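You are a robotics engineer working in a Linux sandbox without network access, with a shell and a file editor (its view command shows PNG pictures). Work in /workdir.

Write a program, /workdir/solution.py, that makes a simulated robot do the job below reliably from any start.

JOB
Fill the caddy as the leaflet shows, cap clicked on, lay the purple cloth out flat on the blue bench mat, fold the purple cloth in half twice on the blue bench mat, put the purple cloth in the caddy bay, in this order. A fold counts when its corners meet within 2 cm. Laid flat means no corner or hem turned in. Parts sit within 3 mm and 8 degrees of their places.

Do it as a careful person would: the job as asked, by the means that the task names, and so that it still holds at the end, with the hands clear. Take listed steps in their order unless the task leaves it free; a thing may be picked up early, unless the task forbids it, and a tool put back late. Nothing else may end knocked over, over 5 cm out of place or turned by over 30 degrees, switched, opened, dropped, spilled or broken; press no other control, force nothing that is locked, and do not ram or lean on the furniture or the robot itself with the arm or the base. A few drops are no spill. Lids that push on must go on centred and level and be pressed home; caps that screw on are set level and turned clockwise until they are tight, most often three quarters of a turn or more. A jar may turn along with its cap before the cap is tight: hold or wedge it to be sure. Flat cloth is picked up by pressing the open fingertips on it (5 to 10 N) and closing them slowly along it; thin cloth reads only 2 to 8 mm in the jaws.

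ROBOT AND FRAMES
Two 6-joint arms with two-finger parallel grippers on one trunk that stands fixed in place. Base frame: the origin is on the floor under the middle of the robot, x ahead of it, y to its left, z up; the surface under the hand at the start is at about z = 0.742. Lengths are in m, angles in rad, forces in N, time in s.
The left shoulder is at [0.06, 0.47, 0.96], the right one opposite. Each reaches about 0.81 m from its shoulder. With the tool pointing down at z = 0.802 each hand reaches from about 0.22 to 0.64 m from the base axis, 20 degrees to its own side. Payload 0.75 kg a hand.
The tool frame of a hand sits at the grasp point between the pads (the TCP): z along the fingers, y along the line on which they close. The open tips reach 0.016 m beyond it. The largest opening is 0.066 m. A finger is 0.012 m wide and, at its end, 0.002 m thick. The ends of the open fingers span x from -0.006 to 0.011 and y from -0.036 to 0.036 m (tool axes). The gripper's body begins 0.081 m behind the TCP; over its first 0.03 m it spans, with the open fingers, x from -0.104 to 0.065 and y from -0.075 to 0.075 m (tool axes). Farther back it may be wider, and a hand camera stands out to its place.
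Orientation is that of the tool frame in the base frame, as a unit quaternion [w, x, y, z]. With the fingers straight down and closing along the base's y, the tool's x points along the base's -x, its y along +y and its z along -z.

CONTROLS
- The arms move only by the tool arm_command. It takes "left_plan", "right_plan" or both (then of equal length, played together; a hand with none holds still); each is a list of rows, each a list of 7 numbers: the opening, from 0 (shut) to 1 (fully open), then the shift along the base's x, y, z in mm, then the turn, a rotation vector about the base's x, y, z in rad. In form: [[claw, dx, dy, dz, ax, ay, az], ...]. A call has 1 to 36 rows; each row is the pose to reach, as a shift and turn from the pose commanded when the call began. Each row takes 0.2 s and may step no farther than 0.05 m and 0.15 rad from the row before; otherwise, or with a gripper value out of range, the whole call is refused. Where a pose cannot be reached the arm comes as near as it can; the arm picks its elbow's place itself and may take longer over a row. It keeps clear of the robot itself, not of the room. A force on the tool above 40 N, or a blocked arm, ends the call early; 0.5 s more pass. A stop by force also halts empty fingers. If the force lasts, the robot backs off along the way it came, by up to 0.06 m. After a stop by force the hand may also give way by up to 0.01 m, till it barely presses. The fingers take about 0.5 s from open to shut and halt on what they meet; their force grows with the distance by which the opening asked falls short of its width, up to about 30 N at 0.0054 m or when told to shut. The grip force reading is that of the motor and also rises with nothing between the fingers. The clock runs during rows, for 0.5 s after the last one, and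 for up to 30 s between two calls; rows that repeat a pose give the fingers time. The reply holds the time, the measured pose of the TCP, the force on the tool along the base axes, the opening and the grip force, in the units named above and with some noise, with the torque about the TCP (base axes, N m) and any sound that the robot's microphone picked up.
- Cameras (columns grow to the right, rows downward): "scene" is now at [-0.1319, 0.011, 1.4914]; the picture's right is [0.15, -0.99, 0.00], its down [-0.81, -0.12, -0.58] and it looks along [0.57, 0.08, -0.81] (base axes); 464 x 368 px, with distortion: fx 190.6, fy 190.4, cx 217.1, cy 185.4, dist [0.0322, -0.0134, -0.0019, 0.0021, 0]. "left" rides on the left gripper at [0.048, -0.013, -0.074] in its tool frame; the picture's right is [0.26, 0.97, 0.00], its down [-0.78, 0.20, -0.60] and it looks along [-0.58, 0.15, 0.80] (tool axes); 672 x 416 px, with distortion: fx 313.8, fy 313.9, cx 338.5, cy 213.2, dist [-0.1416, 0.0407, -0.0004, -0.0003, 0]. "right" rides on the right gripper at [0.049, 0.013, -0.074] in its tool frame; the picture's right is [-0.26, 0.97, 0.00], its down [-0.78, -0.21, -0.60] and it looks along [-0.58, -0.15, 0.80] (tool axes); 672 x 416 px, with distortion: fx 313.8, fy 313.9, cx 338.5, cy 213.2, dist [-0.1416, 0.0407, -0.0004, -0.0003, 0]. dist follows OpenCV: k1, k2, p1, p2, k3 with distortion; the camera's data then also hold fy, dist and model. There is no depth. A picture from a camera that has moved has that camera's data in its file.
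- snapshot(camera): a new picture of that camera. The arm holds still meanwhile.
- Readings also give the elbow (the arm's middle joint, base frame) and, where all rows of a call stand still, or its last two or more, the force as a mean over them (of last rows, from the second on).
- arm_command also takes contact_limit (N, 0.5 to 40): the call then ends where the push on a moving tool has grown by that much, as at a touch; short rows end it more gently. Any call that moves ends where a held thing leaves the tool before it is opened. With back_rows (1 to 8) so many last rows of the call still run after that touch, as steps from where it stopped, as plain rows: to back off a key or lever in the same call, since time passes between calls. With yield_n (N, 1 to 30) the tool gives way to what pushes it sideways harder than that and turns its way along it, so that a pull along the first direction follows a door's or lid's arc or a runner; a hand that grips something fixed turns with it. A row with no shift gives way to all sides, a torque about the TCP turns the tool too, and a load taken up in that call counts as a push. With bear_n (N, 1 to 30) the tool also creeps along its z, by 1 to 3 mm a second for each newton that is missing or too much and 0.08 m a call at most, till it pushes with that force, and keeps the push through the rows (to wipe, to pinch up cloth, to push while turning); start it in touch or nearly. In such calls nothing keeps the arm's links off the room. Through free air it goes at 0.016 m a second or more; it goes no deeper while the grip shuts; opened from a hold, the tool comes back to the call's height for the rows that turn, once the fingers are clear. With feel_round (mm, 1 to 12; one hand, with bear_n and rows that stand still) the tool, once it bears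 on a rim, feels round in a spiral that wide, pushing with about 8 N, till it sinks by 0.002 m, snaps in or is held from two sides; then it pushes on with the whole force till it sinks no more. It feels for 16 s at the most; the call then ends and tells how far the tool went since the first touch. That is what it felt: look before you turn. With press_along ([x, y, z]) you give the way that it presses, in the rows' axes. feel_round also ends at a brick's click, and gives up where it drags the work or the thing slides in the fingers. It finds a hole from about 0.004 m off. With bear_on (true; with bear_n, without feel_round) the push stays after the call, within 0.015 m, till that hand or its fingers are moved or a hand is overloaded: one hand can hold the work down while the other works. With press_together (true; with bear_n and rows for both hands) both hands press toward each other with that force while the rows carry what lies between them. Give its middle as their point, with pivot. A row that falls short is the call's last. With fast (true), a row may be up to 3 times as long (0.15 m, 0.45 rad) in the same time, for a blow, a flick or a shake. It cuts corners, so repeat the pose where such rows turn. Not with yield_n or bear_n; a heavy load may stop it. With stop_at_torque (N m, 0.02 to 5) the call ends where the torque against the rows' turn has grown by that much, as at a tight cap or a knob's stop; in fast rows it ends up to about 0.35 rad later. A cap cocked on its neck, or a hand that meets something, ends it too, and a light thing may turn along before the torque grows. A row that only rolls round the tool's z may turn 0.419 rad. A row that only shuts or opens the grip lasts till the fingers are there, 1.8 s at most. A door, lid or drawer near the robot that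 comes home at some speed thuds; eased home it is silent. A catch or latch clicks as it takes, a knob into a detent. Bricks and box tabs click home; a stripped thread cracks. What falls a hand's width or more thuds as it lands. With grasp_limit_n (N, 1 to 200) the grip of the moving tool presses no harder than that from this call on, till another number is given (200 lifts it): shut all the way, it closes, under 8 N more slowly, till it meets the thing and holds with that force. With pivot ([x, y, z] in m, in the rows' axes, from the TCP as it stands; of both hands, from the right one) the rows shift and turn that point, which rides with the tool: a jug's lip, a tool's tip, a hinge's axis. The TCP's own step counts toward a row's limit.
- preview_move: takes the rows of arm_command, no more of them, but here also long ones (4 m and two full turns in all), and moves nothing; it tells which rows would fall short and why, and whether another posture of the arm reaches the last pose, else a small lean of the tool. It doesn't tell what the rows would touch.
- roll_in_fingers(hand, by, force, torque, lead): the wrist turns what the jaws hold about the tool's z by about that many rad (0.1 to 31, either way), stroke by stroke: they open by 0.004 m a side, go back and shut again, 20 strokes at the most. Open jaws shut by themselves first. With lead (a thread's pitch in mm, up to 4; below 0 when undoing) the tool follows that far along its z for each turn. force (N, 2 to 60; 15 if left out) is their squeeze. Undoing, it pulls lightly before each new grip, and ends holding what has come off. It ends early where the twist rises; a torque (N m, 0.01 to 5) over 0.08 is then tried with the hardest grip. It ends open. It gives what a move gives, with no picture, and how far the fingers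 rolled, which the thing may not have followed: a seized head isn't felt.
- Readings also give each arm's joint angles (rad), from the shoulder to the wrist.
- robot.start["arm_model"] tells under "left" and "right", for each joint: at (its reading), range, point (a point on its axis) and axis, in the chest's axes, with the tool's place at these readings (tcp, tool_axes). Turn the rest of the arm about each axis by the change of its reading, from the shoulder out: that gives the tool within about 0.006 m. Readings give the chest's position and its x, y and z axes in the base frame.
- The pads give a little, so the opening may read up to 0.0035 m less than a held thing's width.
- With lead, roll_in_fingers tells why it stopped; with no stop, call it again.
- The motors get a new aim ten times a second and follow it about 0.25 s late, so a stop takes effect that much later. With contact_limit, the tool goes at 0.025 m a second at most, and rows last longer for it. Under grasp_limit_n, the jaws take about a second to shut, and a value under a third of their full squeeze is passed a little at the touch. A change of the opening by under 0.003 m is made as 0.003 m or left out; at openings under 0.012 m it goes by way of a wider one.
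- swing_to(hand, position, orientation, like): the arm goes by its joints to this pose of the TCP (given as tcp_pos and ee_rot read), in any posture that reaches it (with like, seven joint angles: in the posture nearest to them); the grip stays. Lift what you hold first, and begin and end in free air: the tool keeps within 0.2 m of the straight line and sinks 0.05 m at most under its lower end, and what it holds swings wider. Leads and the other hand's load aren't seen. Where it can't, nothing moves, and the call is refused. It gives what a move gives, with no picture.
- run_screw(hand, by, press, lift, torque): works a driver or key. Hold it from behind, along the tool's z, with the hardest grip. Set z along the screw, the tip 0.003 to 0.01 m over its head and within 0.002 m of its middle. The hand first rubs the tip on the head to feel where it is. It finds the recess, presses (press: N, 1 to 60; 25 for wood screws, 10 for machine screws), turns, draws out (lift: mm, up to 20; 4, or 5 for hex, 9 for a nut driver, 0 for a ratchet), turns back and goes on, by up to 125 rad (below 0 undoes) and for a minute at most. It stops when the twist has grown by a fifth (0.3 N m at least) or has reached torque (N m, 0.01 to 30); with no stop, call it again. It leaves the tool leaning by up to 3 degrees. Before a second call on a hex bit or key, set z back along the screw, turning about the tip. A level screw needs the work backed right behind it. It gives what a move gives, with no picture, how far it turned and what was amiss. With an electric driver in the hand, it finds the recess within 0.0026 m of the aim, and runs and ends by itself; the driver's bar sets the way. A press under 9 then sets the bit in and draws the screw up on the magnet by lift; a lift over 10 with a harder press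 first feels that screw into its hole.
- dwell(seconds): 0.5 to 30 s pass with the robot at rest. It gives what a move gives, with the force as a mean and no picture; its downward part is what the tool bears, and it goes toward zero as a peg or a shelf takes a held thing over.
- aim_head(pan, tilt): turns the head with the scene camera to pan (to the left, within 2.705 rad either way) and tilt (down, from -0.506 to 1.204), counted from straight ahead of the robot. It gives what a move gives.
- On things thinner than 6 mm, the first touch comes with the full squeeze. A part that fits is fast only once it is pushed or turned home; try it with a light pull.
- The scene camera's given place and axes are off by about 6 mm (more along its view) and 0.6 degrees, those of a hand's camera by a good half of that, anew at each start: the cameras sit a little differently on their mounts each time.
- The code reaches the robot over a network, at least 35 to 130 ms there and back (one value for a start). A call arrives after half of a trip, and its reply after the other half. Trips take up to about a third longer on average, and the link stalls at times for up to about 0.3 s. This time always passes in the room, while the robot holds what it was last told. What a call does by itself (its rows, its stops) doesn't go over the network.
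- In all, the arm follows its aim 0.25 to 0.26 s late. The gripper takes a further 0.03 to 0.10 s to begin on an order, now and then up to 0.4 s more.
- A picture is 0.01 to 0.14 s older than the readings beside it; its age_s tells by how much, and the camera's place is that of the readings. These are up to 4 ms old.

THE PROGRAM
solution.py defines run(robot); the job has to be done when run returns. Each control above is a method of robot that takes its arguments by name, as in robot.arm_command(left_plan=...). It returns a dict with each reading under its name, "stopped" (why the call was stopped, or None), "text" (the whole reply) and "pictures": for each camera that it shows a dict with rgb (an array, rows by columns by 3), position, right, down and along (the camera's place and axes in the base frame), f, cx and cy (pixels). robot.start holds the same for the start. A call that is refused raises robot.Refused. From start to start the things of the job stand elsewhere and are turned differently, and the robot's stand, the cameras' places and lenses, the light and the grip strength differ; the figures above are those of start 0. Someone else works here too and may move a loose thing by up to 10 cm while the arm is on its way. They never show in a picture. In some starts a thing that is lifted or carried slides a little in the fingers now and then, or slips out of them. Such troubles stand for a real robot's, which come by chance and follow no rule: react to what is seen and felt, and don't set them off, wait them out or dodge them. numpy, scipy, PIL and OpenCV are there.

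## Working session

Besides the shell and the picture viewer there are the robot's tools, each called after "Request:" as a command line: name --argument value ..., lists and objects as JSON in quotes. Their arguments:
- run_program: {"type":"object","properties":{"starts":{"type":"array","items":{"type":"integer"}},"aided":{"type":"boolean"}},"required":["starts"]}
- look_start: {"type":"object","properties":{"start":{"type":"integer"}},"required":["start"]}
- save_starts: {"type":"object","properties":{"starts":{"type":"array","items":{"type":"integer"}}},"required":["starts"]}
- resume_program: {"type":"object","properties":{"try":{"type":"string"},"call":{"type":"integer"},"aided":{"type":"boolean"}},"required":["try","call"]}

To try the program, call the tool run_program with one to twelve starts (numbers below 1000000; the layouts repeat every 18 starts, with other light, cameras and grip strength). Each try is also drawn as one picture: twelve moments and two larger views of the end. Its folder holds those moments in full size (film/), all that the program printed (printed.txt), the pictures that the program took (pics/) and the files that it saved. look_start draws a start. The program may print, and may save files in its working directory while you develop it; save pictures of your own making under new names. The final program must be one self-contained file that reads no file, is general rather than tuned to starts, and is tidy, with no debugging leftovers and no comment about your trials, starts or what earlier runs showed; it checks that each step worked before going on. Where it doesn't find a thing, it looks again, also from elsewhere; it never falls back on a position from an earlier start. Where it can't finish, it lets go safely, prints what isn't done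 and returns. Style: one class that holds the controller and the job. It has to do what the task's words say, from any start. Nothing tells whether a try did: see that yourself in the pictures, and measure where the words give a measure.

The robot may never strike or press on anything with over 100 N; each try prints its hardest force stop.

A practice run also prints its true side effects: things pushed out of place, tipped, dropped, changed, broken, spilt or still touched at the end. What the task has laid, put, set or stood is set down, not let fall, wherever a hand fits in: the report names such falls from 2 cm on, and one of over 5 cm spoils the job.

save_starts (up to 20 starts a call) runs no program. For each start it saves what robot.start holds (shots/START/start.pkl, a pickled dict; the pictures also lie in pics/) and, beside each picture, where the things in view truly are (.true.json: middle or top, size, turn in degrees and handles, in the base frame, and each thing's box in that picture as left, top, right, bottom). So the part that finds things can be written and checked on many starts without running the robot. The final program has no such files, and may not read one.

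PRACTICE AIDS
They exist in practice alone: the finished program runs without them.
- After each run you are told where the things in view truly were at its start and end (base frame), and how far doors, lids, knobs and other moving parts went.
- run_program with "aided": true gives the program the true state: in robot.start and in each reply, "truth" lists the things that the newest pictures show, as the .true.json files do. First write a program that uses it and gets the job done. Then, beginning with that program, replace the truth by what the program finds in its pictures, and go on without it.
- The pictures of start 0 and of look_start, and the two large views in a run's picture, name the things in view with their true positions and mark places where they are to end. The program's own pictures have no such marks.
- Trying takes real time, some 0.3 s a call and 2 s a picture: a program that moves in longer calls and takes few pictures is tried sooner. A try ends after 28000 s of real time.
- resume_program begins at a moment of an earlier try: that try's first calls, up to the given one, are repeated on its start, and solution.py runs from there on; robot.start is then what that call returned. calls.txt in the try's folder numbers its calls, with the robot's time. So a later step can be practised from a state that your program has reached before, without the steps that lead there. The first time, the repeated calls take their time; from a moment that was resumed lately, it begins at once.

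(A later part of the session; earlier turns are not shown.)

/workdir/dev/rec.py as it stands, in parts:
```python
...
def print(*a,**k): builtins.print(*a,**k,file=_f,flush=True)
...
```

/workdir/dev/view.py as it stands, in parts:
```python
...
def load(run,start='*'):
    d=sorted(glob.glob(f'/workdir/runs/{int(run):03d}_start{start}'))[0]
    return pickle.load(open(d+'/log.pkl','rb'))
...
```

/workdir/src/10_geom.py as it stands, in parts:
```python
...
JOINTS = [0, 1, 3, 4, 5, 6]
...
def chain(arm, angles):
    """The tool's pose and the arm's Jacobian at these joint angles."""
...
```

```bash
cd /workdir; cat src/10_geom.py; cat dev/rec.py dev/cl.py
```

```text
"""Fill the cleaning caddy, then spread the purple cloth, fold it twice and stow it."""
from itertools import permutations, product
from types import SimpleNamespace

import cv2
import numpy as np
from scipy.ndimage import gaussian_filter1d, maximum_filter1d
from scipy.spatial import cKDTree
from scipy.spatial.transform import Rotation

SIDES, OTHER = ("left", "right"), {"left": "right", "right": "left"}
UP = np.array([0.0, 0.0, 1.0])

# The bench and its things (m). The caddy's x axis points from its bay to its sockets.
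BENCH = 0.742
MAT_HALF = np.array([0.29, 0.34])
CADDY_HALF = np.array([0.135, 0.100])
RIM_HEIGHT, DIVIDER_HEIGHT, FOAM_HEIGHT, FLOOR_HEIGHT = 0.030, 0.029, 0.0278, 0.004
FOAM_NEAR, FOAM_FAR, FOAM_SIDE = 0.0674, 0.1325, 0.0975
BAY_MIDDLE, BAY_HALF = -0.034, 0.097
SOCKETS = {"bottle": (0.1001, 0.060, 0.0157), "tube": (0.1001, 0.0, 0.0117), "brush": (0.1001, -0.060, 0.0087)}
PROFILES = {  # From the foot up: radius and height in mm, and the colour of the surface that begins there.
    "bottle": [(15, 0, "azure"), (15, 27.6, "light"), (15.4, 27.7, "light"), (15.4, 66, "azure"), (15, 66.1, "azure"),
               (15, 70.2, "azure"), (9.6, 74.4, "light"), (9.6, 86.5, "light"), (6, 86.8, "light"), (6, 98, "light")],
    "tube": [(11, 0, "light"), (11, 31.5, "light"), (11.4, 31.6, "light"), (11.4, 62.2, "light"), (11, 62.3, "light"),
             (11, 71.9, "green"), (12, 72, "green"), (12, 84, "green")],
    "brush": [(8, 0, "orange"), (8, 60, "orange"), (6.4, 65.8, "light"), (6.1, 76, "dark"), (9, 95.6, "dark"),
              (7, 103, "dark")],
    "cap": [(12.5, 0, "light"), (12.5, 28, "light")],
}
GRIP_HEIGHTS = {"bottle": 0.058, "tube": 0.060, "brush": 0.056, "cap": 0.023}
CAP_SEAT, STAND_OFF = 0.073, 0.075
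LEAFLET_HALF, LEAFLET_TOP, LEAFLET_FOOT = 0.21, np.array([0.134, 0.0, 0.265]), 0.193
CLOTH, STITCH = 0.295, 0.002
PINCH, STOW, OVERHANG, INSET = 0.044, 0.06, 0.007, 0.02
PINCH_BITE, SCOOP_BITE = (PINCH / 2 + 0.008, 0.012), (PINCH / 2 - OVERHANG, 0.007)

# The robot.
JOINTS = [0, 1, 3, 4, 5, 6]
UPPER_ARM, FOREARM, HAND, ELBOW_CRANK = 0.3058, 0.300, 0.1996, 0.1955
EASY_RANGE = np.array([(-2.6, -1.5, 0.65, -2.2, 0.22, -2.85), (2.6, 1.15, 3.0, 2.2, 2.1, 2.85)])
DEAD_BAND = np.array([0.005, 0.013, 0.005, 0.002, 0.002, 0.003])
TRUNK_FRONT, TRUNK_TOP, HAND_ROOM = 0.158, 0.865, 0.026
OPENING, TIP = 0.066, np.array([0.003, 0.0, 0.016])
FINGER_EDGE = np.array([[13.1, 11.8, -8.0], [8.3, 0.5, 16.8], [-1.6, 0.1, 15.6], [-17.7, 4.4, -30.0]]) / 1000
FINGER_BULK = np.array([[8.3, 2.5, 16.8], [8.3, 0, 16.8], [-1.6, 0, 15.6], [-1.6, 2.5, 15.6], [-25, 6, -50],
                        [16, 5, -50], [15, 19, -21], [15, 40, -30], [15, 50, -48], [-22, 50, -48]]) / 1000
ARM_ERRORS = np.r_[0.025, 0.02, 0.025, 0.06, 0.04, 0.06, 0.04, 0.05, 0.04, [0.0015] * 3, [0.004] * 3]
POSE_NOISE = np.r_[[0.0012] * 3, [0.004] * 3]


class Trouble(Exception):
    """A step could not be done."""


# ---------------------------------------------------------------- geometry

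def unit(vectors):
    vectors = np.asarray(vectors, float)
    return vectors / np.maximum(np.linalg.norm(vectors, axis=-1, keepdims=True), 1e-12)


def cross(first, second):
    """The cross product of level vectors."""
    return first[..., 0] * second[..., 1] - first[..., 1] * second[..., 0]


def heading_of(vector):
    return np.arctan2(vector[1], vector[0])


def bearing(angles):
    """Level unit vectors at these headings."""
    angles = np.asarray(angles, float)
    return np.stack([np.cos(angles), np.sin(angles), 0 * angles], -1)


def turn(vector):
    """The rotation matrix of a rotation vector."""
    return cv2.Rodrigues(np.array(vector, float))[0]


def frame(position=(0, 0, 0), axes=np.eye(3)):
    pose = np.eye(4)
    pose[:3, :3], pose[:3, 3] = axes, position
    return pose


def flat_frame(place):
    """The frame of a thing that stands on the bench at (x, y, yaw)."""
    return frame((place[0], place[1], BENCH), turn(UP * place[2]))


def carry(pose, points):
    return np.asarray(points, float) @ pose[:3, :3].T + pose[:3, 3]


def nudge(pose, change):
    """Shift a pose, and turn it about its own origin, both along the base's axes."""
    return frame(pose[:3, 3] + change[:3], turn(change[3:]) @ pose[:3, :3])


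def shifted(pose, shift):
    return frame(pose[:3, 3] + shift, pose[:3, :3])


def difference(start, end):
    """The change that nudges one pose to another."""
    return np.r_[end[:3, 3] - start[:3, 3], Rotation.from_matrix(end[:3, :3] @ start[:3, :3].T).as_rotvec()]


def tool_pose(position, heading=0.0, lean=0.0, roll=0.0):
    """Fingers down and leaning out towards a heading, then rolled about their own axis."""
    return frame(position, turn(UP * heading) @ turn((0, -lean, 0)) @ turn(UP * roll) @ np.diag([-1.0, 1.0, -1.0]))


def slopes(function, at, step=1e-5):
    """A function's value, and its derivatives along the last axis."""
    value = function(at)
    return value, np.stack([(function(at + step * axis) - value) / step for axis in np.eye(len(at))], -1)


def chain(arm, angles):
    """The tool's pose and the arm's Jacobian at these joint angles."""
    pose, points, axes = np.eye(4), [], []
    for point, axis, angle in zip(arm.points, arm.axes, angles - arm.home):
        points.append(carry(pose, point))
        axes.append(pose[:3, :3] @ axis)
        swing = turn(axis * angle)
        pose = pose @ frame(point - swing @ point, swing)
    pose = pose @ arm.home_pose
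    return pose, np.vstack([np.cross(axes, pose[:3, 3] - np.array(points)).T, np.transpose(axes)])


def bent_chain(arm, angles, errors):
    """The tool's pose with the joints' offsets, their sag under the arm's weight and the hand's own offset."""
    true_angles = angles + errors[:6]
    true_angles[[1, 2, 4]] -= errors[6:9] * chain(arm, angles)[1][2, [1, 2, 4]]
    pose, jacobian = chain(arm, true_angles)
    return pose @ nudge(np.eye(4), errors[9:]), jacobian


def joint_angles(arm, pose, guess, errors=np.zeros(15)):
    """The angles that bring the tool nearest to a pose, and by how much they miss it."""
    angles = np.array(guess, float)
    for _ in range(40):
        reached, jacobian = bent_chain(arm, angles, errors)
        miss = difference(reached, pose)
        if np.abs(miss).max() < 2e-5:
            break
        step = np.linalg.solve(jacobian.T @ jacobian + 1e-4 * np.eye(6), jacobian.T @ miss)
        angles = np.clip(angles + step * min(1.0, 0.3 / max(np.abs(step).max(), 1e-9)), *arm.limits.T)
    return angles, np.linalg.norm(miss[:3]) + 0.1 * np.linalg.norm(miss[3:])


def posture(arm, pose):
    """The joint angles of a pose, with the elbow up and the wrist bent down."""
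    x, y, z = pose[:3, 3] - HAND * pose[:3, 2] - arm.points[1]
    bend = np.arccos(np.clip((x * x + y * y + z * z - UPPER_ARM ** 2 - FOREARM ** 2) / (2 * UPPER_ARM * FOREARM), -1, 1))
    upper = np.arctan2(np.hypot(x, y), z) - np.arctan2(FOREARM * np.sin(bend), UPPER_ARM + FOREARM * np.cos(bend))
    wrist = (turn(UP * np.arctan2(y, x)) @ turn((0, upper + bend, 0))).T @ pose[:3, :3]
    mirror = np.sign(arm.axes[0, 2])
    return np.array([mirror * np.arctan2(y, x), upper - ELBOW_CRANK, bend + ELBOW_CRANK,
                     mirror * np.arctan2(wrist[1, 2], wrist[0, 2]), np.arccos(np.clip(wrist[2, 2], -1, 1)),
                     mirror * np.arctan2(wrist[2, 1], -wrist[2, 0])])


def lattice(corner, *sides, spacing=0.01):
    """Points that fill a line, a parallelogram or a block, from one corner and the sides that meet there."""
    points = np.array([corner], float)
    for side in np.array(sides, float):
        steps = np.linspace(0, 1, int(np.linalg.norm(side) / spacing) + 2)
        points = (points[:, None] + steps[:, None] * side).reshape(-1, 3)
    return points


def hand_points(gap):
    """Points on the fingers, their rail, the wrist and the two camera mounts, in the tool's frame."""
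    blocks = [((-0.028, 0.028), max(0.063, gap / 2 + 0.044), (-0.105, -0.075)), ((-0.104, -0.04), 0.023, (-0.13, -0.083)),
              ((0.04, 0.065), 0.025, (-0.09, -0.066)), ((-0.025, 0.025), 0.025, (-0.2, -0.12))]
    pieces = [lattice((x[0], -y, z[0]), (x[1] - x[0], 0, 0), (0, 2 * y, 0), (0, 0, z[1] - z[0]), spacing=0.019) for x, y, z in blocks]
    for share in np.linspace(0, 1, 11):
        section = lattice((-0.004 - 0.026 * share, gap / 2, 0.016 - 0.097 * share), (0.013 + 0.035 * share, 0, 0),
                          (0, 0.003 + 0.04 * share, 0), spacing=0.016)
        pieces += [section, section * (1, -1, 1)]
    return np.vstack(pieces)


def leaflet_points():
    """Points on the leaflet's easel, in the frame of its lower front edge."""
    corner, across = np.array([0, -LEAFLET_HALF, 0]), np.array([0, 2 * LEAFLET_HALF, 0])
    back = LEAFLET_TOP - (LEAFLET_FOOT, 0, 0)
    ends = [lattice(corner + end + share * LEAFLET_TOP, ((1 - share) * LEAFLET_FOOT, 0, 0))
            for end in (0, across) for share in np.linspace(0, 1, 27)]
    return np.vstack([lattice(corner, across, LEAFLET_TOP), lattice(corner + (LEAFLET_FOOT, 0, 0), across, back), *ends])


def caddy_points():
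    """Points on the caddy's rim and its foam block."""
    rim = [lattice((*start, RIM_HEIGHT), (*(end - start), 0), spacing=0.006)
           for start, end, _ in rectangle_sides(-CADDY_HALF, CADDY_HALF)]
    foam = lattice((FOAM_NEAR - 0.003, -FOAM_SIDE, DIVIDER_HEIGHT), (FOAM_FAR - FOAM_NEAR, 0, 0), (0, 2 * FOAM_SIDE, 0))
    return np.vstack([*rim, foam])


def profile_of(name):
    """A part's radii, heights and colours."""
    radii, heights, colours = zip(*PROFILES[name])
    return np.array(radii) / 1000, np.array(heights) / 1000, colours


def part_points(name):
    """Points on a part's surface."""
    radii, heights, _ = profile_of(name)
    levels = np.r_[heights, np.arange(0, heights[-1], 0.008)]
    rings = np.interp(levels, heights, radii)[:, None, None] * bearing(np.arange(12) * np.pi / 6)
    return (rings + levels[:, None, None] * UP).reshape(-1, 3)


def rectangle_sides(low, high):
    """A rectangle's sides, anticlockwise, with their outward normals."""
    corners = np.array([high, (low[0], high[1]), low, (high[0], low[1])])
    return zip(corners, np.roll(corners, -1, 0), np.array([(0, 1), (-1, 0), (0, -1), (1, 0)]))


def hold_pose(point, heading, flip, lean, tilt=0.0):
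    """The tool's pose with the fingertips at a point, closing across a heading, leaning along it and tilted to its left."""
    slanted = turn(UP * heading) @ turn((tilt, 0, 0))
    return frame(point, slanted) @ tool_pose((0, 0, 0), 0, lean, flip * np.pi) @ frame(-TIP)


def leftward(vector):
    """A level vector turned a quarter turn to the left."""
    return np.array([-vector[1], vector[0]])


def above(place, height):
    """The point at a height over a place on the bench."""
    return np.array([place[0], place[1], BENCH + height])


def ring(centre, radius):
    """Places on the bench all round a centre."""
    return np.asarray(centre)[:2] + radius * bearing(np.arange(24) * np.pi / 12)[:, :2]


def outside(pose, half, places):
    """How far places lie outside a rectangle on the bench; below zero inside it."""
    beyond = np.abs((places - pose[:2, 3]) @ pose[:2, :2]) - half
    return np.linalg.norm(np.maximum(beyond, 0), axis=-1) + np.minimum(beyond.max(-1), 0)


PARKED = {"left": tool_pose((0.3, 0.48, 1.01)), "right": tool_pose((0.3, -0.5, 1.01))}


# ---- development harness
import pickle, time, builtins
np.set_printoptions(precision=4,suppress=True,linewidth=200)
_f=open('log.txt','w')
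def print(*a,**k): builtins.print(*a,**k,file=_f,flush=True)
def dumps_state(job):
    d={k:v for k,v in vars(job).items() if k not in('robot','reading','views')}
    d['arms']={h:SimpleNamespace(**{k:v for k,v in vars(a).items() if k!='first_picture'}) for h,a in job.arms.items()}
    return pickle.dumps(d)
class Rec:
    def __init__(s,robot):
        s.robot=robot; s.start=robot.start; s.Refused=robot.Refused; s.log=[]; s.truth={}; s.job=None; s.keep('start',{},robot.start)
    def keep(s,name,kw,r):
        for t in r.get('truth') or []: s.truth[t['name']]=t
        r=dict(r)
        if 'pictures' in r: r['pictures']={c:dict(p,rgb=cv2.imencode('.png',np.ascontiguousarray(p['rgb'][...,::-1]))[1].tobytes()) for c,p in r['pictures'].items()}
        if s.job is not None: r['state']=dumps_state(s.job)
        s.log.append((name,kw,r))
    def __getattr__(s,name):
        def f(**kw):
            t=time.time(); r=getattr(s.robot,name)(**kw); r['wall']=time.time()-t
            s.keep(name,kw,r)
            if 'clock' in r:
                keys=('clock','left_','right_','chest','head pan')
                extra=' | '.join(l for l in r['text'].split('\n') if not l.startswith(keys) and 'joints allow' not in l)
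                hs=[h for h in SIDES if h+'_plan' in kw]
                print(f"  #{len(s.log)-1} t={r['clock']} {name}",*[f"{h[0]} n={len(kw[h+'_plan'])} p={r[h+'_tcp_pos']} F={r[h+'_contact_force']} gap={r[h+'_finger_gap']} gf={r[h+'_finger_force']}" for h in hs],{k:v for k,v in kw.items() if not k.endswith('_plan')} or '',f"w={r['wall']:.1f}",extra[:300])
            else: print(f"  #{len(s.log)-1} {name} {kw if name=='snapshot' else ''}")
            return r
        return f
    def save(s): pickle.dump(s.log,open('log.pkl','wb'))
def run(robot):
    r=Rec(robot)
    try: main(r)
    except Exception:
        import traceback; traceback.print_exc(file=_f); builtins.print(traceback.format_exc().strip().split("\n")[-1][-100:])
    finally: r.save()
_B=[[0.642,-0.187],[0.648,-0.327],[0.667,-0.368],[0.497,-0.221],[0.631,-0.42],[0.647,-0.424],[0.472,-0.297],[0.524,-0.116],[0.514,-0.4],[0.522,-0.335],[0.729,-0.419],[0.661,-0.244],[0.5,-0.089],[0.531,-0.405],[0.588,-0.456],[0.437,-0.096],[0.549,-0.109],[0.605,-0.136]]
def layout(r): return int(np.argmin(np.linalg.norm(np.array(_B)-r.truth['screen cleaner bottle']['centre'][:2],axis=1)))
def corners(r):
    c=r.truth['purple cloth']; C=np.array(c['own_corners']); print('CLOTH',C.round(3).tolist(),'sides',np.linalg.norm(C-np.roll(C,-1,0),axis=1).round(3),{k:v for k,v in c.items() if k not in('name','centre','corners','own_corners','box')}); return C
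def resumed(r,run,start,call):
    """job with the state saved at a snapshot of an earlier try; call counts in that try's own log"""
    log=pickle.load(open(f'/workdir/runs/{run:03d}_start{start}/log.pkl','rb'))
    job=CaddyJob.__new__(CaddyJob); job.__dict__.update(pickle.loads(log[call][2]['state'])); job.robot=r; r.job=job
    job.reading=next((x[2] for x in log[call::-1] if 'left_tcp_pos' in x[2]))
    first=pickle.load(open(f'/workdir/shots/{start%18}/start.pkl','rb'))
    for h,a in job.arms.items(): a.first_picture=a.first_picture if hasattr(a,'first_picture') else first['pictures'][h]
    for x in log[:call+1]:
        for t in x[2].get('truth') or []: r.truth[t['name']]=t
    return job
def truec(job):
    return np.array(job.robot.truth['purple cloth']['own_corners'])
def seen_cloth(job,views,o):
    r=job.robot; t=r.truth.get('purple cloth',{})
    print('VIEWS',','.join(map(str,[k for k,x in enumerate(r.log) if x[0]=='snapshot'][-len(views):])),'area',o and round(o.area/CLOTH**2,2),'true',t.get('lies_open'),'seen',o and round(o.seen.mean(),2))
def report(job,what,cs):
    if 'purple cloth' not in job.robot.truth: return print('ACT',what)
    C=truec(job)[:,:2]; print('ACT',what,[(int(np.argmin(np.linalg.norm(C-c.point,axis=1))),round(np.linalg.norm(C-c.point,axis=1).min()*1000)) for c in cs])
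def mism(job,label=''):
    if 'purple cloth' not in job.robot.truth: return
    C=truec(job); D=sorted(round(float(np.linalg.norm(C[i]-C[j])*1000)) for i in range(4) for j in range(i)); print('MISMATCH',label,D,'z',((C[:,2]-BENCH)*1000).round().astype(int).tolist())
def uv(job,u,v,o): print('   uv',[(round((c[:2]-o)@u*1000),round((c[:2]-o)@v*1000),round((c[2]-BENCH)*1000)) for c in truec(job)])
def rel(job,side,cs,u):
    C=truec(job); t=job.tips(side); return [[round(1000*v) for v in ((C[c,:2]-t[:2])@u,(C[c,:2]-t[:2])@leftward(u),C[c,2]-t[2])] for c in cs]
def scoop2(self,side,touch,inward,final,force=7,tilt=0.06,keep=0.0):
    inward=np.r_[inward,0]; tilt=tilt*np.sign(cross(bearing(touch.heading),inward))
    self.press({side:hold_pose(above(touch.place,0.003),touch.heading,touch.flip,touch.lean,tilt)},force)
    pin=lambda: self.tips(side)@inward+self.gap(side)/2
    anchor,lead=pin(),0.010; tr=[]
    for _ in range(9):
        gap=self.gap(side); last=gap<0.0195
        gaps=gap-np.array([0,1,1,1])*(0.007 if not last else gap-final)
        shifts=lead+(gap-gaps[-1])*np.array([0,0.4,0.5,0.5])*(1-keep*last)
        done=self.bear({side:np.outer(shifts,np.r_[inward,0,0,0])},{side:gaps/OPENING},force)
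        slip=anchor-pin(); lead=slip*(1.2 if slip>0 else 0.7)+0.010*(not done); tr.append(round(-slip*1000))
        if done and last: break
    return tr
```

```bash
cd /workdir; cat src/20_vision.py
```

```text
# ---------------------------------------------------------------- pictures

def project(view, points, pose=None):
    """The pixels of points; those beside or behind the camera land far outside the picture."""
    pose = view.pose if pose is None else pose
    local = (np.asarray(points, float) - pose[:3, 3]) @ pose[:3, :3]
    flat = local[..., :2] / np.maximum(local[..., 2:], 1e-4)
    flat = flat * np.minimum(1.0, 2.2 / np.maximum(np.linalg.norm(flat, axis=-1, keepdims=True), 1e-9))
    x, y = flat[..., 0], flat[..., 1]
    k1, k2, p1, p2, k3 = view.distortion
    r2 = x * x + y * y
    radial = 1 + r2 * (k1 + r2 * (k2 + r2 * k3))
    bent = np.stack([x * radial + 2 * p1 * x * y + p2 * (r2 + 2 * x * x),
                     y * radial + 2 * p2 * x * y + p1 * (r2 + 2 * y * y)], -1)
    return bent * view.focal + view.centre


def sample(image, pixels):
    """An image's values between its pixels, zero outside."""
    flat = pixels.reshape(-1, 2).astype(np.float32)
    grid = np.pad(flat, ((0, 256 - len(flat) % 256), (0, 0))).reshape(-1, 256, 2)
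    values = cv2.remap(image, grid, None, cv2.INTER_LINEAR, borderValue=0).reshape((-1,) + image.shape[2:])
    return values[:len(flat)].reshape(pixels.shape[:-1] + image.shape[2:])


def ramp(values, low, high):
    return np.clip((values - low) / (high - low), 0, 1)


def colour_maps(rgb):
    """How much each pixel looks like each of the job's colours, from 0 to 1."""
    red, green, blue = np.moveaxis(np.log(rgb + 8), -1, 0)
    value = rgb.max(-1)
    cool, leafy = blue - red, green - (red + blue) / 2
    on_mat = (cool > 0.48) & (np.abs(leafy + 0.025) < 0.095) & (value > 45)
    if on_mat.mean() > 0.01:
        value = value * 118 / np.median(value[on_mat])
    grey = ramp(np.abs(cool), 0.42, 0.28) * ramp(np.abs(leafy), 0.16, 0.09)
    return {
        "mat": ramp(cool, 0.33, 0.48) * ramp(leafy, -0.20, -0.12) * ramp(leafy, 0.14, 0.07) * ramp(value, 30, 45),
        "purple": ramp(leafy, -0.10, -0.18) * ramp(blue - green, 0.15, 0.3) * ramp(red - green, -0.12, -0.02),
        "azure": ramp(cool, 0.6, 0.85) * ramp(leafy, 0.05, 0.13),
        "green": ramp(leafy, 0.2, 0.35) * ramp(green - blue, 0.1, 0.25),
        "orange": ramp(-cool, 0.55, 0.85) * ramp(green - blue, 0.15, 0.35),
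        "light": grey * ramp(value, 65, 95),
        "dark": grey * ramp(value, 105, 80),
        "any": np.ones_like(value),
    }


def segment(start, end, spacing, trim=0.0):
    """Points along an edge, and its direction at each."""
    start, end = np.array(start, float), np.array(end, float)
    length = np.linalg.norm(end - start)
    shares = np.linspace(trim / length, 1 - trim / length, max(int(length / spacing), 2))
    return start + shares[:, None] * (end - start), np.tile(unit(end - start), (len(shares), 1))


def join_edges(pieces):
    """One outline from (points, directions, colour) pieces; the colour lies on the left of each direction."""
    return SimpleNamespace(points=np.vstack([piece[0] for piece in pieces]),
                           directions=np.vstack([piece[1] for piece in pieces]),
                           colours=np.concatenate([[piece[2]] * len(piece[0]) for piece in pieces]))


def mat_edges():
    return join_edges([(*segment((*start, 0), (*end, 0), 0.015, 0.02), "mat")
                       for start, end, _ in rectangle_sides(-MAT_HALF, MAT_HALF)])


def caddy_edges(eye):
    """The caddy's outline and that of its foam block, as seen from a point in its frame."""
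    pieces = []
    for start, end, outward in rectangle_sides(-CADDY_HALF, CADDY_HALF):
        height = 0.0 if (eye[:2] - start) @ outward > 0 else RIM_HEIGHT
        pieces.append((*segment((*end, height), (*start, height), 0.007, 0.012), "mat"))
    for start, end, outward in rectangle_sides((FOAM_NEAR, -FOAM_SIDE), (FOAM_FAR, FOAM_SIDE)):
        wall = DIVIDER_HEIGHT if outward[0] < 0 else RIM_HEIGHT
        height = wall if (eye[:2] - start) @ outward > 0 else FOAM_HEIGHT
        pieces.append((*segment((*start, height), (*end, height), 0.006, 0.007), "dark"))
    for x, y, radius in SOCKETS.values():
        radial = bearing(np.arange(16) * np.pi / 8)
        pieces.append((radial * radius + (x, y, FOAM_HEIGHT), np.cross(radial, UP), "dark"))
    return join_edges(pieces)


def leaflet_edges():
    left, right = np.array([0, LEAFLET_HALF, 0.002]), np.array([0, -LEAFLET_HALF, 0.002])
    corners = [right, right + LEAFLET_TOP, left + LEAFLET_TOP, left]
    return join_edges([(*segment(right, left, 0.012, 0.01), "mat")]
                      + [(*segment(*corners[index:index + 2], 0.015, 0.01), "light") for index in range(3)])


def part_edges(name, eye):
    """The rings and flanks of a part that show from a point in its frame."""
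    radii, heights, colours = profile_of(name)
    ring = bearing(np.arange(24) * np.pi / 12)
    pieces = [(ring * radius + UP * height, np.cross(UP, ring), colour)
              for radius, height, colour in zip(radii, heights, colours)]
    for index in np.flatnonzero(np.diff(heights) > 0.004):
        ends = slice(index, index + 2)
        taper = (radii[index + 1] - radii[index]) / (heights[index + 1] - heights[index])
        touch = (radii[index] + taper * (eye[2] - heights[index])) / np.hypot(*eye[:2])
        for side in (1, -1) if abs(touch) < 1 else ():
            flank = radii[ends, None] * bearing(np.arctan2(eye[1], eye[0]) + side * np.arccos(touch))
            points, directions = segment(*flank + heights[ends, None] * UP, 0.003, 0.0015)
            pieces.append((points, directions * side, colours[index]))
    edges = join_edges(pieces)
    rays = edges.points[:, None] + unit(eye - edges.points)[:, None] * np.arange(0.001, 0.1, 0.001)[:, None]
    girth = np.interp(rays[..., 2], heights, radii, left=0, right=0)
    shown = np.all(np.linalg.norm(rays[..., :2], axis=-1) > girth - 0.0002, 1)
    return SimpleNamespace(**{key: values[shown] for key, values in vars(edges).items()})


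def finger_edges(gap):
    """The fingers' outline in the tool's frame."""
    corners, pieces = FINGER_EDGE + (0, gap / 2, 0), []
    for side in (1, -1):
        for index, spacing in enumerate((0.002, 0.0025, 0.0025)):
            points, directions = segment(*corners[index:index + 2] * (1, side, 1), spacing, 0.002)
            pieces.append((points, directions * side, "dark"))
    return join_edges(pieces)


def finger_mask(view, mount, gap, margin):
    """1 where a hand camera sees past its own fingers."""
    hidden = np.zeros(view.rgb.shape[:2], np.uint8)
    for side in (1, -1):
        corners = (FINGER_BULK + (0, gap / 2, 0)) * (1, side, 1)
        shares = np.linspace(0, 1, 9)[:, None, None, None]
        points = (corners[:, None] * shares + corners[None] * (1 - shares)).reshape(-1, 3)
        cv2.fillConvexPoly(hidden, cv2.convexHull(project(view, points, mount).astype(np.int32)), 1)
    return 1 - cv2.dilate(hidden, np.ones((2 * margin + 1,) * 2, np.uint8)).astype(np.float32)


def edge_profiles(view, pixels, normals, colours, reach):
    """How strongly the picture shows each edge at offsets along its normal, which points to its colour."""
    offsets = np.arange(-reach - 2.5, reach + 2.51, 0.5)
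    lines = pixels[:, None] + normals[:, None] * offsets[:, None]
    rgb, clear = sample(view.rgb, lines), sample(view.clear, lines)
    step = np.linalg.norm(rgb[:, 6:-4] - rgb[:, 4:-6], axis=-1)
    gate = np.zeros(lines.shape[:2], np.float32)
    for colour in set(colours):
        gate[colours == colour] = sample(view.maps[colour], lines[colours == colour])
    gate[colours == "mat", 10:] *= sample(view.maps["light"], lines)[colours == "mat", :-10]
    return offsets[5:-5], step, gate[:, 10:] * (np.minimum(clear[:, 10:], clear[:, :-10]) > 0.99)


def fit_edges(view, place, colours, spread, noise=1.0):
    """Fit parameters of a known spread so that an outline lies on the picture's edges.

    place(parameters) gives the pixels of the outline's points and of points just ahead of them.
    """
    weights, random = np.linalg.inv(spread), np.random.default_rng(0)
    scale, found = np.linalg.cholesky(spread), np.zeros(len(spread))

    def linearised():
        pixels, ahead = place(found)
        along = unit(ahead - pixels)
        normals = np.c_[along[:, 1], -along[:, 0]]
        return pixels, normals, np.einsum("ni,nij->nj", normals, slopes(lambda x: place(x)[0], found)[1])

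    pixels, normals, gains = linearised()
    in_view = sample(view.clear, pixels) > 0.5
    doubt = np.percentile(np.linalg.norm(gains @ scale, axis=1)[in_view], 80) if in_view.any() else 0.0
    share = 1.0
    while doubt * share > 1.5:
        offsets, step, gate = edge_profiles(view, pixels, normals, colours, np.ceil(3.5 * doubt * share))
        blur = max(doubt * share * 0.3, 1.5)
        votes = np.tanh(gaussian_filter1d(np.tanh(step / 25) ** 2 * gate, blur, axis=1) * blur)
        tries = random.standard_normal((3000, len(found))) @ scale.T * share * random.uniform(0, 1.4, (3000, 1))
        index = np.clip(np.rint((tries @ gains.T - offsets[0]) * 2).astype(int), 0, len(offsets) - 1)
        cost = np.einsum("ni,ij,nj->n", found + tries, weights, found + tries)
        found = found + tries[np.argmax(votes[np.arange(len(pixels)), index].sum(1) - 0.15 * cost)]
        pixels, normals, gains = linearised()
        share *= 0.4
    for reach in (4, 3, 2):
        offsets, step, gate = edge_profiles(view, pixels, normals, colours, reach)
        rows = np.arange(len(pixels))
        peak = np.clip(np.argmax(step * gate * np.exp(-(offsets / reach) ** 2 / 2), 1), 1, len(offsets) - 2)
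        before, top, after = step[rows, peak - 1], step[rows, peak], step[rows, peak + 1]
        misses = offsets[peak] + np.clip((before - after) / np.minimum(before - 2 * top + after, -1e-6), -2, 2) / 4
        trust = ramp(top, 5, 14) * (gate[rows, peak] > 0.4) * (top >= 0.9 * np.maximum(before, after))
        change = np.zeros(len(found))
        for _ in range(6):
            heed = trust / (1 + ((misses - gains @ change) / (0.3 * reach)) ** 2) ** 2
            information = weights + gains.T @ (gains * heed[:, None]) / noise ** 2
            change = np.linalg.solve(information, gains.T @ (heed * misses) / noise ** 2 - weights @ found)
        found = found + change
        pixels, normals, gains = linearised()
    return SimpleNamespace(found=found, spread=np.linalg.inv(information), heed=heed, pixels=pixels,
                           in_view=sample(view.clear, pixels) > 0.5)


def outline_pixels(view, edges, pose, camera=None):
    return (project(view, carry(pose, edges.points), camera),
            project(view, carry(pose, edges.points + 1e-4 * edges.directions), camera))


def ground_grid(low, high, cell, height=BENCH):
    """Points on a level plane; rows go along x, columns along y."""
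    x, y = np.meshgrid(np.arange(low[0], high[0], cell), np.arange(low[1], high[1], cell), indexing="ij")
    return np.stack([x, y, np.full_like(x, height)], -1)


def best_placement(view, patches, yaws, height=BENCH):
    """Where on the bench a pattern of (low, high, {colour: weight}) rectangles fits best."""
    cell = 0.005
    grid = ground_grid((0.1, -0.9), (1.0, 0.7), cell, height)
    pixels = project(view, grid)
    radius = int(max(np.linalg.norm(corner) for patch in patches for corner in patch[:2]) / cell) + 1
    offsets = ground_grid((-radius * cell,) * 2, ((radius + 0.5) * cell,) * 2, cell, 0.0)
    best = (-np.inf, None)
    for yaw in yaws:
        local, score = (offsets @ turn(UP * yaw))[..., :2], 0.0
        for colour in {colour for patch in patches for colour in patch[2]}:
            kernel = sum(weights.get(colour, 0) * np.all((local >= low) & (local <= high), -1)
                         for low, high, weights in patches)
            score = score + cv2.filter2D(sample(view.maps[colour] * view.clear, pixels), -1,
                                         kernel.astype(np.float32), borderType=cv2.BORDER_CONSTANT)
        if score.max() > best[0]:
            best = score.max(), np.r_[grid[np.unravel_index(score.argmax(), score.shape)][:2], yaw]
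    return best[1]



def hide(view, points, margin=2):
    """A copy of a view that does not see through the hull of these points."""
    hidden = np.zeros(view.clear.shape, np.uint8)
    cv2.fillConvexPoly(hidden, cv2.convexHull(project(view, points).astype(np.int32)), 1)
    hidden = cv2.dilate(hidden, np.ones((2 * margin + 1,) * 2, np.uint8))
    return SimpleNamespace(**{**vars(view), "clear": view.clear * (1 - hidden)})


def part_likeness(views, name, feet, axes):
    """How much the pictures look like a part with its foot and axis at each of these places, up to 1."""
    radii, heights, colours = profile_of(name)
    levels = np.linspace(0.004, heights[-1] - 0.004, max(int(heights[-1] / 0.012), 3))
    total, seen = 0.0, 0.0
    for view in views:
        across = unit(np.cross(axes, view.pose[:3, 3] - feet))
        front = np.cross(across, axes)
        top, gap = feet + heights[-1] * axes, 0.005
        probes = [(colours[0], feet + radii[0] * front + [[gap * axes], [-gap * axes]]),
                  (colours[-1], top + [[-gap * axes], [(gap * axes - radii[-1] * front)]])]
        for level in levels:
            radius, centre = np.interp(level, heights, radii), feet + level * axes
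            for side in (across, -across):
                probes.append((colours[np.searchsorted(heights, level) - 1],
                               centre + [[radius * (0.6 * side + 0.8 * front)], [(radius + gap) * side]]))
        for colour, points in probes:
            pixels = project(view, points[:, 0])
            (inside, outside), clear = sample(view.maps[colour], pixels), sample(view.clear, pixels).min(0)
            total, seen = total + clear * inside * (1 - 0.7 * outside), seen + clear
    return total / (seen + 0.3 * len(probes))


def fit_part(view, name, pose, spread):
    """Correct a part's pose by its outline; the spread is along and about its own axes."""
    edges = part_edges(name, carry(np.linalg.inv(pose), view.pose[:3, 3]))
    fit = fit_edges(view, lambda change: outline_pixels(view, edges, pose @ nudge(np.eye(4), np.r_[change, 0])),
                    edges.colours, np.diag(spread) ** 2)
    fit.pose, fit.support = pose @ nudge(np.eye(4), np.r_[fit.found, 0]), fit.heed.sum() / max(fit.in_view.sum(), 40)
    return fit
```

```bash
cd /workdir; ls runs | head -20; grep -v '^  #' runs/007_start*/log.txt | cut -c1-150 | sed -n 1,200p | grep -v '    look' | head -90
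```

```text
002_start16
003_start16
004_start10
004_start16
004_start3
005_start12
006_start0
006_start14
007_start0
007_start14
007_start16
008_start14
009_start1
009_start11
009_start2
010_start11
011_start11
012_start11
013_start11
014_start11
runs/007_start0/log.txt:    travel 1 0.03 0.025
runs/007_start0/log.txt:    travel 1 0.03 0.025
runs/007_start0/log.txt:    travel 1 0.03 0.025
runs/007_start0/log.txt:    travel 1 0.03 0.025
runs/007_start0/log.txt:    travel 1 0.03 0.025
runs/007_start0/log.txt:    find bottle 0.71 [ 0.6385 -0.1849  0.742 ]
runs/007_start0/log.txt:    find tube 0.8 [ 0.5187 -0.1374  0.742 ]
runs/007_start0/log.txt:    find brush 0.76 [ 0.6181 -0.3587  0.742 ]
runs/007_start0/log.txt:    find cap 0.84 [ 0.5214 -0.0535  0.742 ]
runs/007_start0/log.txt:[   0.     0.     0.     0.     0.     0.     0.     0.     0.     0.     0.     0.     0.     0.     0.    -2.3    6.    -3. 
runs/007_start0/log.txt:   -0.4    0.   548.5  -99.8    3.4  429.4 -284.8    2.9]
runs/007_start0/log.txt:bottle
runs/007_start0/log.txt:    grasp bottle 0.031 0.0 0.3
runs/007_start0/log.txt:    travel 1 0.03 0.025
runs/007_start0/log.txt:    sight bottle [-2.4 -1.  -0.6 -1.1 -1.2] 0.57 0.64
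runs/007_start0/log.txt:    sight bottle [ 0.3 -0.2  0.  -1.  -0.7] 0.34 0.57
runs/007_start0/log.txt:      trim [0.9 1.7] [ 1.8 -8.1] [ 0.5  0.7 -4.1  3.1 -2.5 -0. ]
runs/007_start0/log.txt:    fitting bottle 0.015 0.0
runs/007_start0/log.txt:    travel 3 0.03 0.025
runs/007_start0/log.txt:    held bottle [ 0.2 -0.9  0.4 -2.3 -7.2] 0.34 157
runs/007_start0/log.txt:    off [-1.6 -4.1 13.2]
runs/007_start0/log.txt:    held bottle [-0.  -0.1 -0.  -0.5  0.9] 0.32 157
runs/007_start0/log.txt:    off [-2.9 -2.1  1.6]
runs/007_start0/log.txt:    held bottle [ 0.  -0.   0.  -0.5 -0.6] 0.32 157
runs/007_start0/log.txt:      trim [2.8 2.5] [  1.7 -14.5] [  0.6   0.4  -0.4   4.7 -20.8  -5. ]
runs/007_start0/log.txt:      trim [-1.3 -0.9] [-0.3  6.5] [ 0.3  0.2  0.2 -4.9  8.1  3. ]
runs/007_start0/log.txt:      trim [0.2 0.7] [ 1.  -2.1] [ 1.   0.   2.3 -1.8 -6.8  4. ]
runs/007_start0/log.txt:    trimmed [ 0.3 -0.1  1.9]
runs/007_start0/log.txt:    entered [ 1.7  1.1 -4.4]
runs/007_start0/log.txt:    down [1.2 1.3 0.4]
runs/007_start0/log.txt:    held bottle [-0.2 -0.  -0.  -1.7  3.9] 0.26 156
runs/007_start0/log.txt:    sight bottle [-0.3 -0.  -0.6  0.2  0.3] 0.5 0.69
runs/007_start0/log.txt:cap
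runs/007_start0/log.txt:    grasp cap 0.014 -0.75 0.3
runs/007_start0/log.txt:    travel 3 0.022 0.02
runs/007_start0/log.txt:    sight cap [-1.6 -1.4 -0.4 -0.1 -0.4] 0.79 0.77
runs/007_start0/log.txt:    sight cap [ 0.2 -0.2  0.1 -0.3 -1.2] 0.64 0.77
runs/007_start0/log.txt:      trim [-0.9  0.8] [2.  0.8] [-0.3  0.8 -1.2 -5.1 -1.5 -0. ]
runs/007_start0/log.txt:      trim [-2.1  1.1] [3.8 4. ] [ 4.4  0.6  3.8 -0.3  7.5  0. ]
runs/007_start0/log.txt:      trim [1.5 1.1] [-0.8 -9.5] [ -0.1   0.1   0.4   0.  -11.6   1. ]
runs/007_start0/log.txt:      trim [ 0.1 -0.6] [-0.7  1.5] [ 0.5 -0.8  5.2 -1.9 -1.5 -0. ]
runs/007_start0/log.txt:      trim [0.8 0.1] [-0.9 -3.7] [-0.4  0.5 -1.  -0.   7.8  2. ]
runs/007_start0/log.txt:    fitting cap 0.031 0.0
runs/007_start0/log.txt:    travel 3 0.022 0.021
runs/007_start0/log.txt:    held cap [ 0.  -1.5  0.1  4.5 26.8] 0.38 26
runs/007_start0/log.txt:    sight bottle [-0.3 -0.2  0.1 -0.1  0.7] 0.5 0.58
runs/007_start0/log.txt:    off [-0.4  2.6 20.7]
runs/007_start0/log.txt:    held cap [-0.1 -0.1  0.1 -1.  -5.3] 0.34 26
runs/007_start0/log.txt:    sight bottle [-0.2 -0.3 -0.  -0.4  0.2] 0.45 0.53
runs/007_start0/log.txt:    off [-0.3  2.3  4.8]
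runs/007_start0/log.txt:    held cap [ 0.1 -0.  -0.  -1.1 -3.8] 0.33 26
runs/007_start0/log.txt:    sight bottle [-0.3  0.4  0.1 -0.5 -0. ] 0.44 0.46
runs/007_start0/log.txt:      trim [-0.2 -2.1] [-3.4  5.4] [-1.7  0.2  2.7 -3.9 10.9 10. ]
runs/007_start0/log.txt:      trim [2.  0.7] [ -0.6 -10. ] [-0.9  2.2 -0.1  0.3 -8.4 -0. ]
runs/007_start0/log.txt:      trim [0.5 0.4] [ 0.2 -2.9] [-0.8  1.  -0.  -1.2 -9.3  2. ]
runs/007_start0/log.txt:      trim [-1.4  0. ] [1.3 5.8] [ 0.4 -0.4 -0.   7.1  9.1 -4. ]
runs/007_start0/log.txt:      trim [ 0.9 -0.2] [-1.2 -3. ] [-1.   0.3  0.1 -0.3 -6.   0. ]
runs/007_start0/log.txt:    trimmed [0.5 0.3 2.2]
runs/007_start0/log.txt:    entered [ 3.   0.4 -4.6]
runs/007_start0/log.txt:    down [3.9 0.5 2. ]
runs/007_start0/log.txt:    pressed [11.6  5.   0.3]
runs/007_start0/log.txt:    held cap [ 0.3 -0.1  0.1  0.2  5.8] 0.13 25
runs/007_start0/log.txt:    sight bottle [15.7  3.2  0.3 -1.2  0.7] 0.23 0.54
runs/007_start0/log.txt:    sight cap [-8.7 -7.  -1.9 -0.3 -1.2] 0.69 0.7
runs/007_start0/log.txt:tube
runs/007_start0/log.txt:    grasp tube 0.015 0.0 0.15
runs/007_start0/log.txt:    travel 3 0.02 0.018
runs/007_start0/log.txt:    sight tube [-2.5 -3.  -0.4 -1.4 -0.5] 0.58 0.74
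runs/007_start0/log.txt:    sight tube [-0.4 -3.3  0.8 -1.4 -0.1] 0.48 0.72
runs/007_start0/log.txt:      trim [-1.   1.2] [2.8 0.6] [ 0.2  1.5 -1.5  0.1 -2.4 -0. ]
runs/007_start0/log.txt:      trim [-1.5  0.7] [2.6 4.1] [ 4.7  1.1 -2.2 -0.4  3.6  0. ]
runs/007_start0/log.txt:      trim [ 0.2 -1.2] [-1.9  3.1] [-0.  -0.6  1.3 -0.   4.2 -0. ]
runs/007_start0/log.txt:      trim [ 1.1 -0.5] [-1.9 -2.7] [-1.3  0.7 -1.   0.2 -2.   0. ]
runs/007_start0/log.txt:    fitting tube 0.014 0.0
runs/007_start0/log.txt:    travel 3 0.03 0.025
runs/007_start0/log.txt:    held tube [ 0.5 -1.4  0.2 -2.6 -1.4] 0.53 80
runs/007_start0/log.txt:    off [-2.2 -0.2 15.7]
runs/007_start0/log.txt:    held tube [ 0.  -0.   0.  -0.4 -1.2] 0.52 80
runs/007_start0/log.txt:    off [3.5 2.7 7.1]
runs/007_start0/log.txt:    held tube [ 0.   0.  -0.  -0.4  0.2] 0.52 80
runs/007_start0/log.txt:      trim [ 0.6 -5.5] [-10.4   5.9] [-14.1   0.3  -0.2   8.    5.4  -8. ]
runs/007_start0/log.txt:    trimmed [ 0.2 -0.2  3.8]
runs/007_start0/log.txt:    entered [ 0.4 -1.2 -3.3]
runs/007_start0/log.txt:    down [12.3  5.1 17.9]
runs/007_start0/log.txt:    held tube [-10.4  -0.5  -1.4  -5.2  59.5] 0.23 86
runs/007_start0/log.txt:    sight tube [-1.1  0.   0.   0.   0.2] 0.06 0.13
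runs/007_start0/log.txt:brush
runs/007_start0/log.txt:    grasp brush 0.022 0.0 0.15
runs/007_start0/log.txt:    travel 3 0.009 0.007
runs/007_start0/log.txt:    sight brush [-1.9 -3.   0.1  0.4 -0.4] 0.43 0.63
```

```bash
cd /workdir; python3 - <<'E'
import pickle,numpy as np
s=pickle.load(open('shots/0/start.pkl','rb'))
import json,glob
t=json.load(open(glob.glob('shots/0/pics/*scene.true.json')[0]))
for x in (t if isinstance(t,list) else t.get('things',t)): print(str(x)[:420])
E
```

```text
{'name': 'screen cleaner bottle', 'centre': [0.642, -0.187, 0.791], 'size': [0.03, 0.03, 0.098], 'yaw': -162.0, 'tilt': 0, 'foot_top_z': [0.742, 0.84], 'box': [272, 142, 281, 157]}
{'name': 'swab tube', 'centre': [0.524, -0.137, 0.784], 'size': [0.024, 0.024, 0.084], 'yaw': 7.0, 'tilt': 0, 'foot_top_z': [0.742, 0.826], 'box': [263, 157, 272, 172]}
{'name': 'dust brush', 'centre': [0.622, -0.36, 0.793], 'size': [0.018, 0.018, 0.103], 'yaw': -84.0, 'tilt': 0, 'foot_top_z': [0.742, 0.845], 'box': [307, 145, 319, 162]}
{'name': 'spray cap', 'centre': [0.526, -0.056, 0.756], 'size': [0.025, 0.025, 0.028], 'yaw': 154.0, 'tilt': 0, 'foot_top_z': [0.742, 0.77], 'box': [247, 163, 253, 170]}
{'name': 'purple cloth', 'centre': [0.463, 0.302, 0.757], 'corners': [[0.394, 0.194, 0.751], [0.451, 0.177, 0.755], [0.58, 0.312, 0.741], [0.442, 0.393, 0.753]], 'top_z': 0.8, 'own_corners': [[0.501, 0.352, 0.741], [0.418, 0.321, 0.741], [0.394, 0.194, 0.751], [0.58, 0.312, 0.741]], 'lies_open': 0.27, 'box': [159, 153, 202, 182]}
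{'name': 'blue bench mat', 'top': [0.555, -0.1, 0.742], 'size': [0.68, 0.58], 'yaw': -90.0}
{'name': 'caddy bay', 'top': [0.401, -0.285, 0.746], 'size': [0.194, 0.194], 'yaw': -90.0}
{'name': 'cleaning caddy', 'centre': [0.435, -0.285, 0.757], 'size': [0.2, 0.27, 0.03], 'yaw': -90.0, 'tilt': 0, 'foot_top_z': [0.742, 0.772], 'box': [275, 161, 328, 216]}
```

```bash
cd /workdir; cat > dev/kq.py <<'E'
import sys,pickle,glob,numpy as np
exec(open('/workdir/src/10_geom.py').read())
np.set_printoptions(precision=3,suppress=True,linewidth=200)
for run in sys.argv[1:]:
    log=pickle.load(open(f'/workdir/runs/{run}/log.pkl','rb'))
    X=[];Y=[]
    for n,kw,r in log:
        if n!='arm_command' or 'right_plan' not in kw or 'state' not in r: continue
        if 'bear_n' in kw or r['stopped']: break
        a=pickle.loads(r['state'])['arms']['right']
        q=np.array(r['right_joint angles'])[JOINTS]; J=chain(a,q)[1]
        X.append(a.command-q); Y.append(J.T@np.r_[r['right_contact_force'],r['right_torque']])
    X=np.array(X);Y=np.array(Y); print(run,len(X))
    for j in range(6):
        k,b=np.polyfit(X[:,j],Y[:,j],1); print(j,round(k,1),round(b,3),'res',np.std(Y[:,j]-k*X[:,j]-b).round(3),'sd',Y[:,j].std().round(3),'x',(X[:,j]*1000).round().astype(int)[:22])
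E
ls runs | tail -12; python3 dev/kq.py 087_start2 087_start29
```

```text
080_start1
081_start1
082_start1
083_start1
084_start1
085_start1
086_start1
087_start19
087_start2
087_start23
087_start29
087_start35
087_start2 10
0 -6.3 -0.008 res 0.193 sd 0.198 x [ 7 14 -9 -6 17  5  1  4  3  2]
1 -61.9 0.009 res 0.768 sd 1.034 x [-1 -5  2 14 -9  3  6 -9 16 27]
2 -61.1 0.417 res 0.4 sd 0.814 x [10  8  8 -9 -8 -1 29 -9 -9 -4]
3 -1.0 -0.02 res 0.097 sd 0.098 x [-10  -7  25  22 -22  -3 -12   0  -3   2]
4 31.6 0.518 res 0.466 sd 0.519 x [-11  -3 -17  -1   4  -1 -19  -7   1  -8]
5 1.4 -0.009 res 0.034 sd 0.039 x [  6   7 -18 -23  27  -9   8  -2  11  -4]
087_start29 10
0 -10.4 0.072 res 0.134 sd 0.143 x [ 7  5 -5  1  9 10  4  2 -5  5]
1 -83.1 0.111 res 1.075 sd 1.498 x [ -8  -4  12  14 -19   3   8  -2  17  26]
2 -53.6 0.399 res 0.89 sd 1.101 x [ 16  -8   3 -11   7   7  27 -15   6   2]
3 -1.6 0.002 res 0.1 sd 0.102 x [-10  -6  29  16 -18 -11 -11   3  -1   4]
4 27.3 0.51 res 0.53 sd 0.562 x [-14  -2  -6  -4  -8  -4 -21  -8   6 -12]
5 2.3 0.011 res 0.034 sd 0.039 x [  8  -2 -13 -11   9  -2  14  -1  -9   4]
```

```bash
cd /workdir; ls dev; grep -n "bear_n\|feel_round\|snap" runs/00[5-8]_start*/log.txt | grep -v snapshot | cut -c1-330 | head -12
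```

```text
acts.sh
ba1.py
ba2.py
base.py
bav.pkl
c1.py
c2.py
c3.py
c4.py
cal1.py
cal2.py
cal3.py
cal4.py
cal5.py
cal6.py
cl.py
col1.py
cs.py
dry.py
dry2.py
dryrun.py
e1.py
e10.py
e11.py
e12.py
e13.py
e14.py
e15.py
e16.py
e17.py
e18.py
e19.py
e2.py
e20.py
e21.py
e22.py
e23.py
e24.py
e25.py
e26.py
e27.py
e28.py
e29.py
e3.py
e30.py
e31.py
e32.py
e33.py
e34.py
e35.py
e36.py
e37.py
e38.py
e4.py
e40.py
e41.py
e42.py
e43.py
e44.py
e45.py
e46.py
e47.py
e48.py
e49.py
e5.py
e50.py
e50x.py
e51.py
e52.py
e52x.py
e6.py
e7.py
e8.py
e9.py
feat.py
feat2.py
feat3.py
finger.pkl
fr1.py
g1.py
geo.py
hm.py
id1.py
id2.py
kin.py
kq.py
lay.pkl
lay.py
lf.py
lg.sh
lm.py
mk.sh
off.py
ortho.py
poses.pkl
pv.pkl
rec.py
sh.sh
snaps.sh
t1.py
t2.py
t3.py
t4.py
t5.py
t6.py
t7.py
t8.py
tr.py
v2.py
v3.py
view.py
z.py
zc.py
runs/007_start0/log.txt:131:  #59 t=78.3 arm_command r n=10 p=[0.5416, -0.2176, 0.8437] F=[-3.1, -2.2, 19.0] gap=0.0238 gf=29.5 {'bear_n': 20, 'press_along': [0, 0, -1]} w=4.0 heard: snap
runs/007_start0/log.txt:247:  #111 t=154.4 arm_command r n=2 p=[0.5447, -0.3366, 0.8308] F=[0.1, -2.2, 8.2] gap=0.0145 gf=30.3 {'bear_n': 8, 'feel_round': 4, 'press_along': [0, 0, -1]} w=29.5 the right tool went since the first touch: [0.0037, 0.0002, -0.0024]
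runs/007_start14/log.txt:137:  #62 t=81.9 arm_command r n=10 p=[0.4449, -0.2654, 0.8456] F=[-6.7, -2.6, 22.2] gap=0.0233 gf=32.5 {'bear_n': 20, 'press_along': [0, 0, -1]} w=4.4 heard: snap
runs/007_start14/log.txt:191:  #86 t=125.5 arm_command r n=2 p=[0.4375, -0.3297, 0.8306] F=[-0.4, 3.3, 10.9] gap=0.0206 gf=32.7 {'bear_n': 8, 'feel_round': 4, 'press_along': [0, 0, -1]} w=25.2 the right tool went since the first touch: [0.0015, 0.0024, 0.0]
runs/007_start14/log.txt:255:  #115 t=168.7 arm_command r n=2 p=[0.4379, -0.3848, 0.8323] F=[-4.1, 0.0, 7.2] gap=0.0147 gf=32.8 {'bear_n': 8, 'feel_round': 4, 'press_along': [0, 0, -1]} w=21.0 the right tool went since the first touch: [0.0018, 0.0091, -0.0001]
runs/007_start16/log.txt:76:  #36 t=57.8 arm_command r n=2 p=[0.5406, -0.2269, 0.8011] F=[-0.5, -0.7, 2.0] gap=0.0286 gf=33.1 {'bear_n': 8, 'feel_round': 4, 'press_along': [0, 0, -1]} w=21.3 the right tool went since the first touch: [0.0062, -0.0044, -0.0225] | stopped in row 2 (right hand): it sank and bears again, or is held 
```

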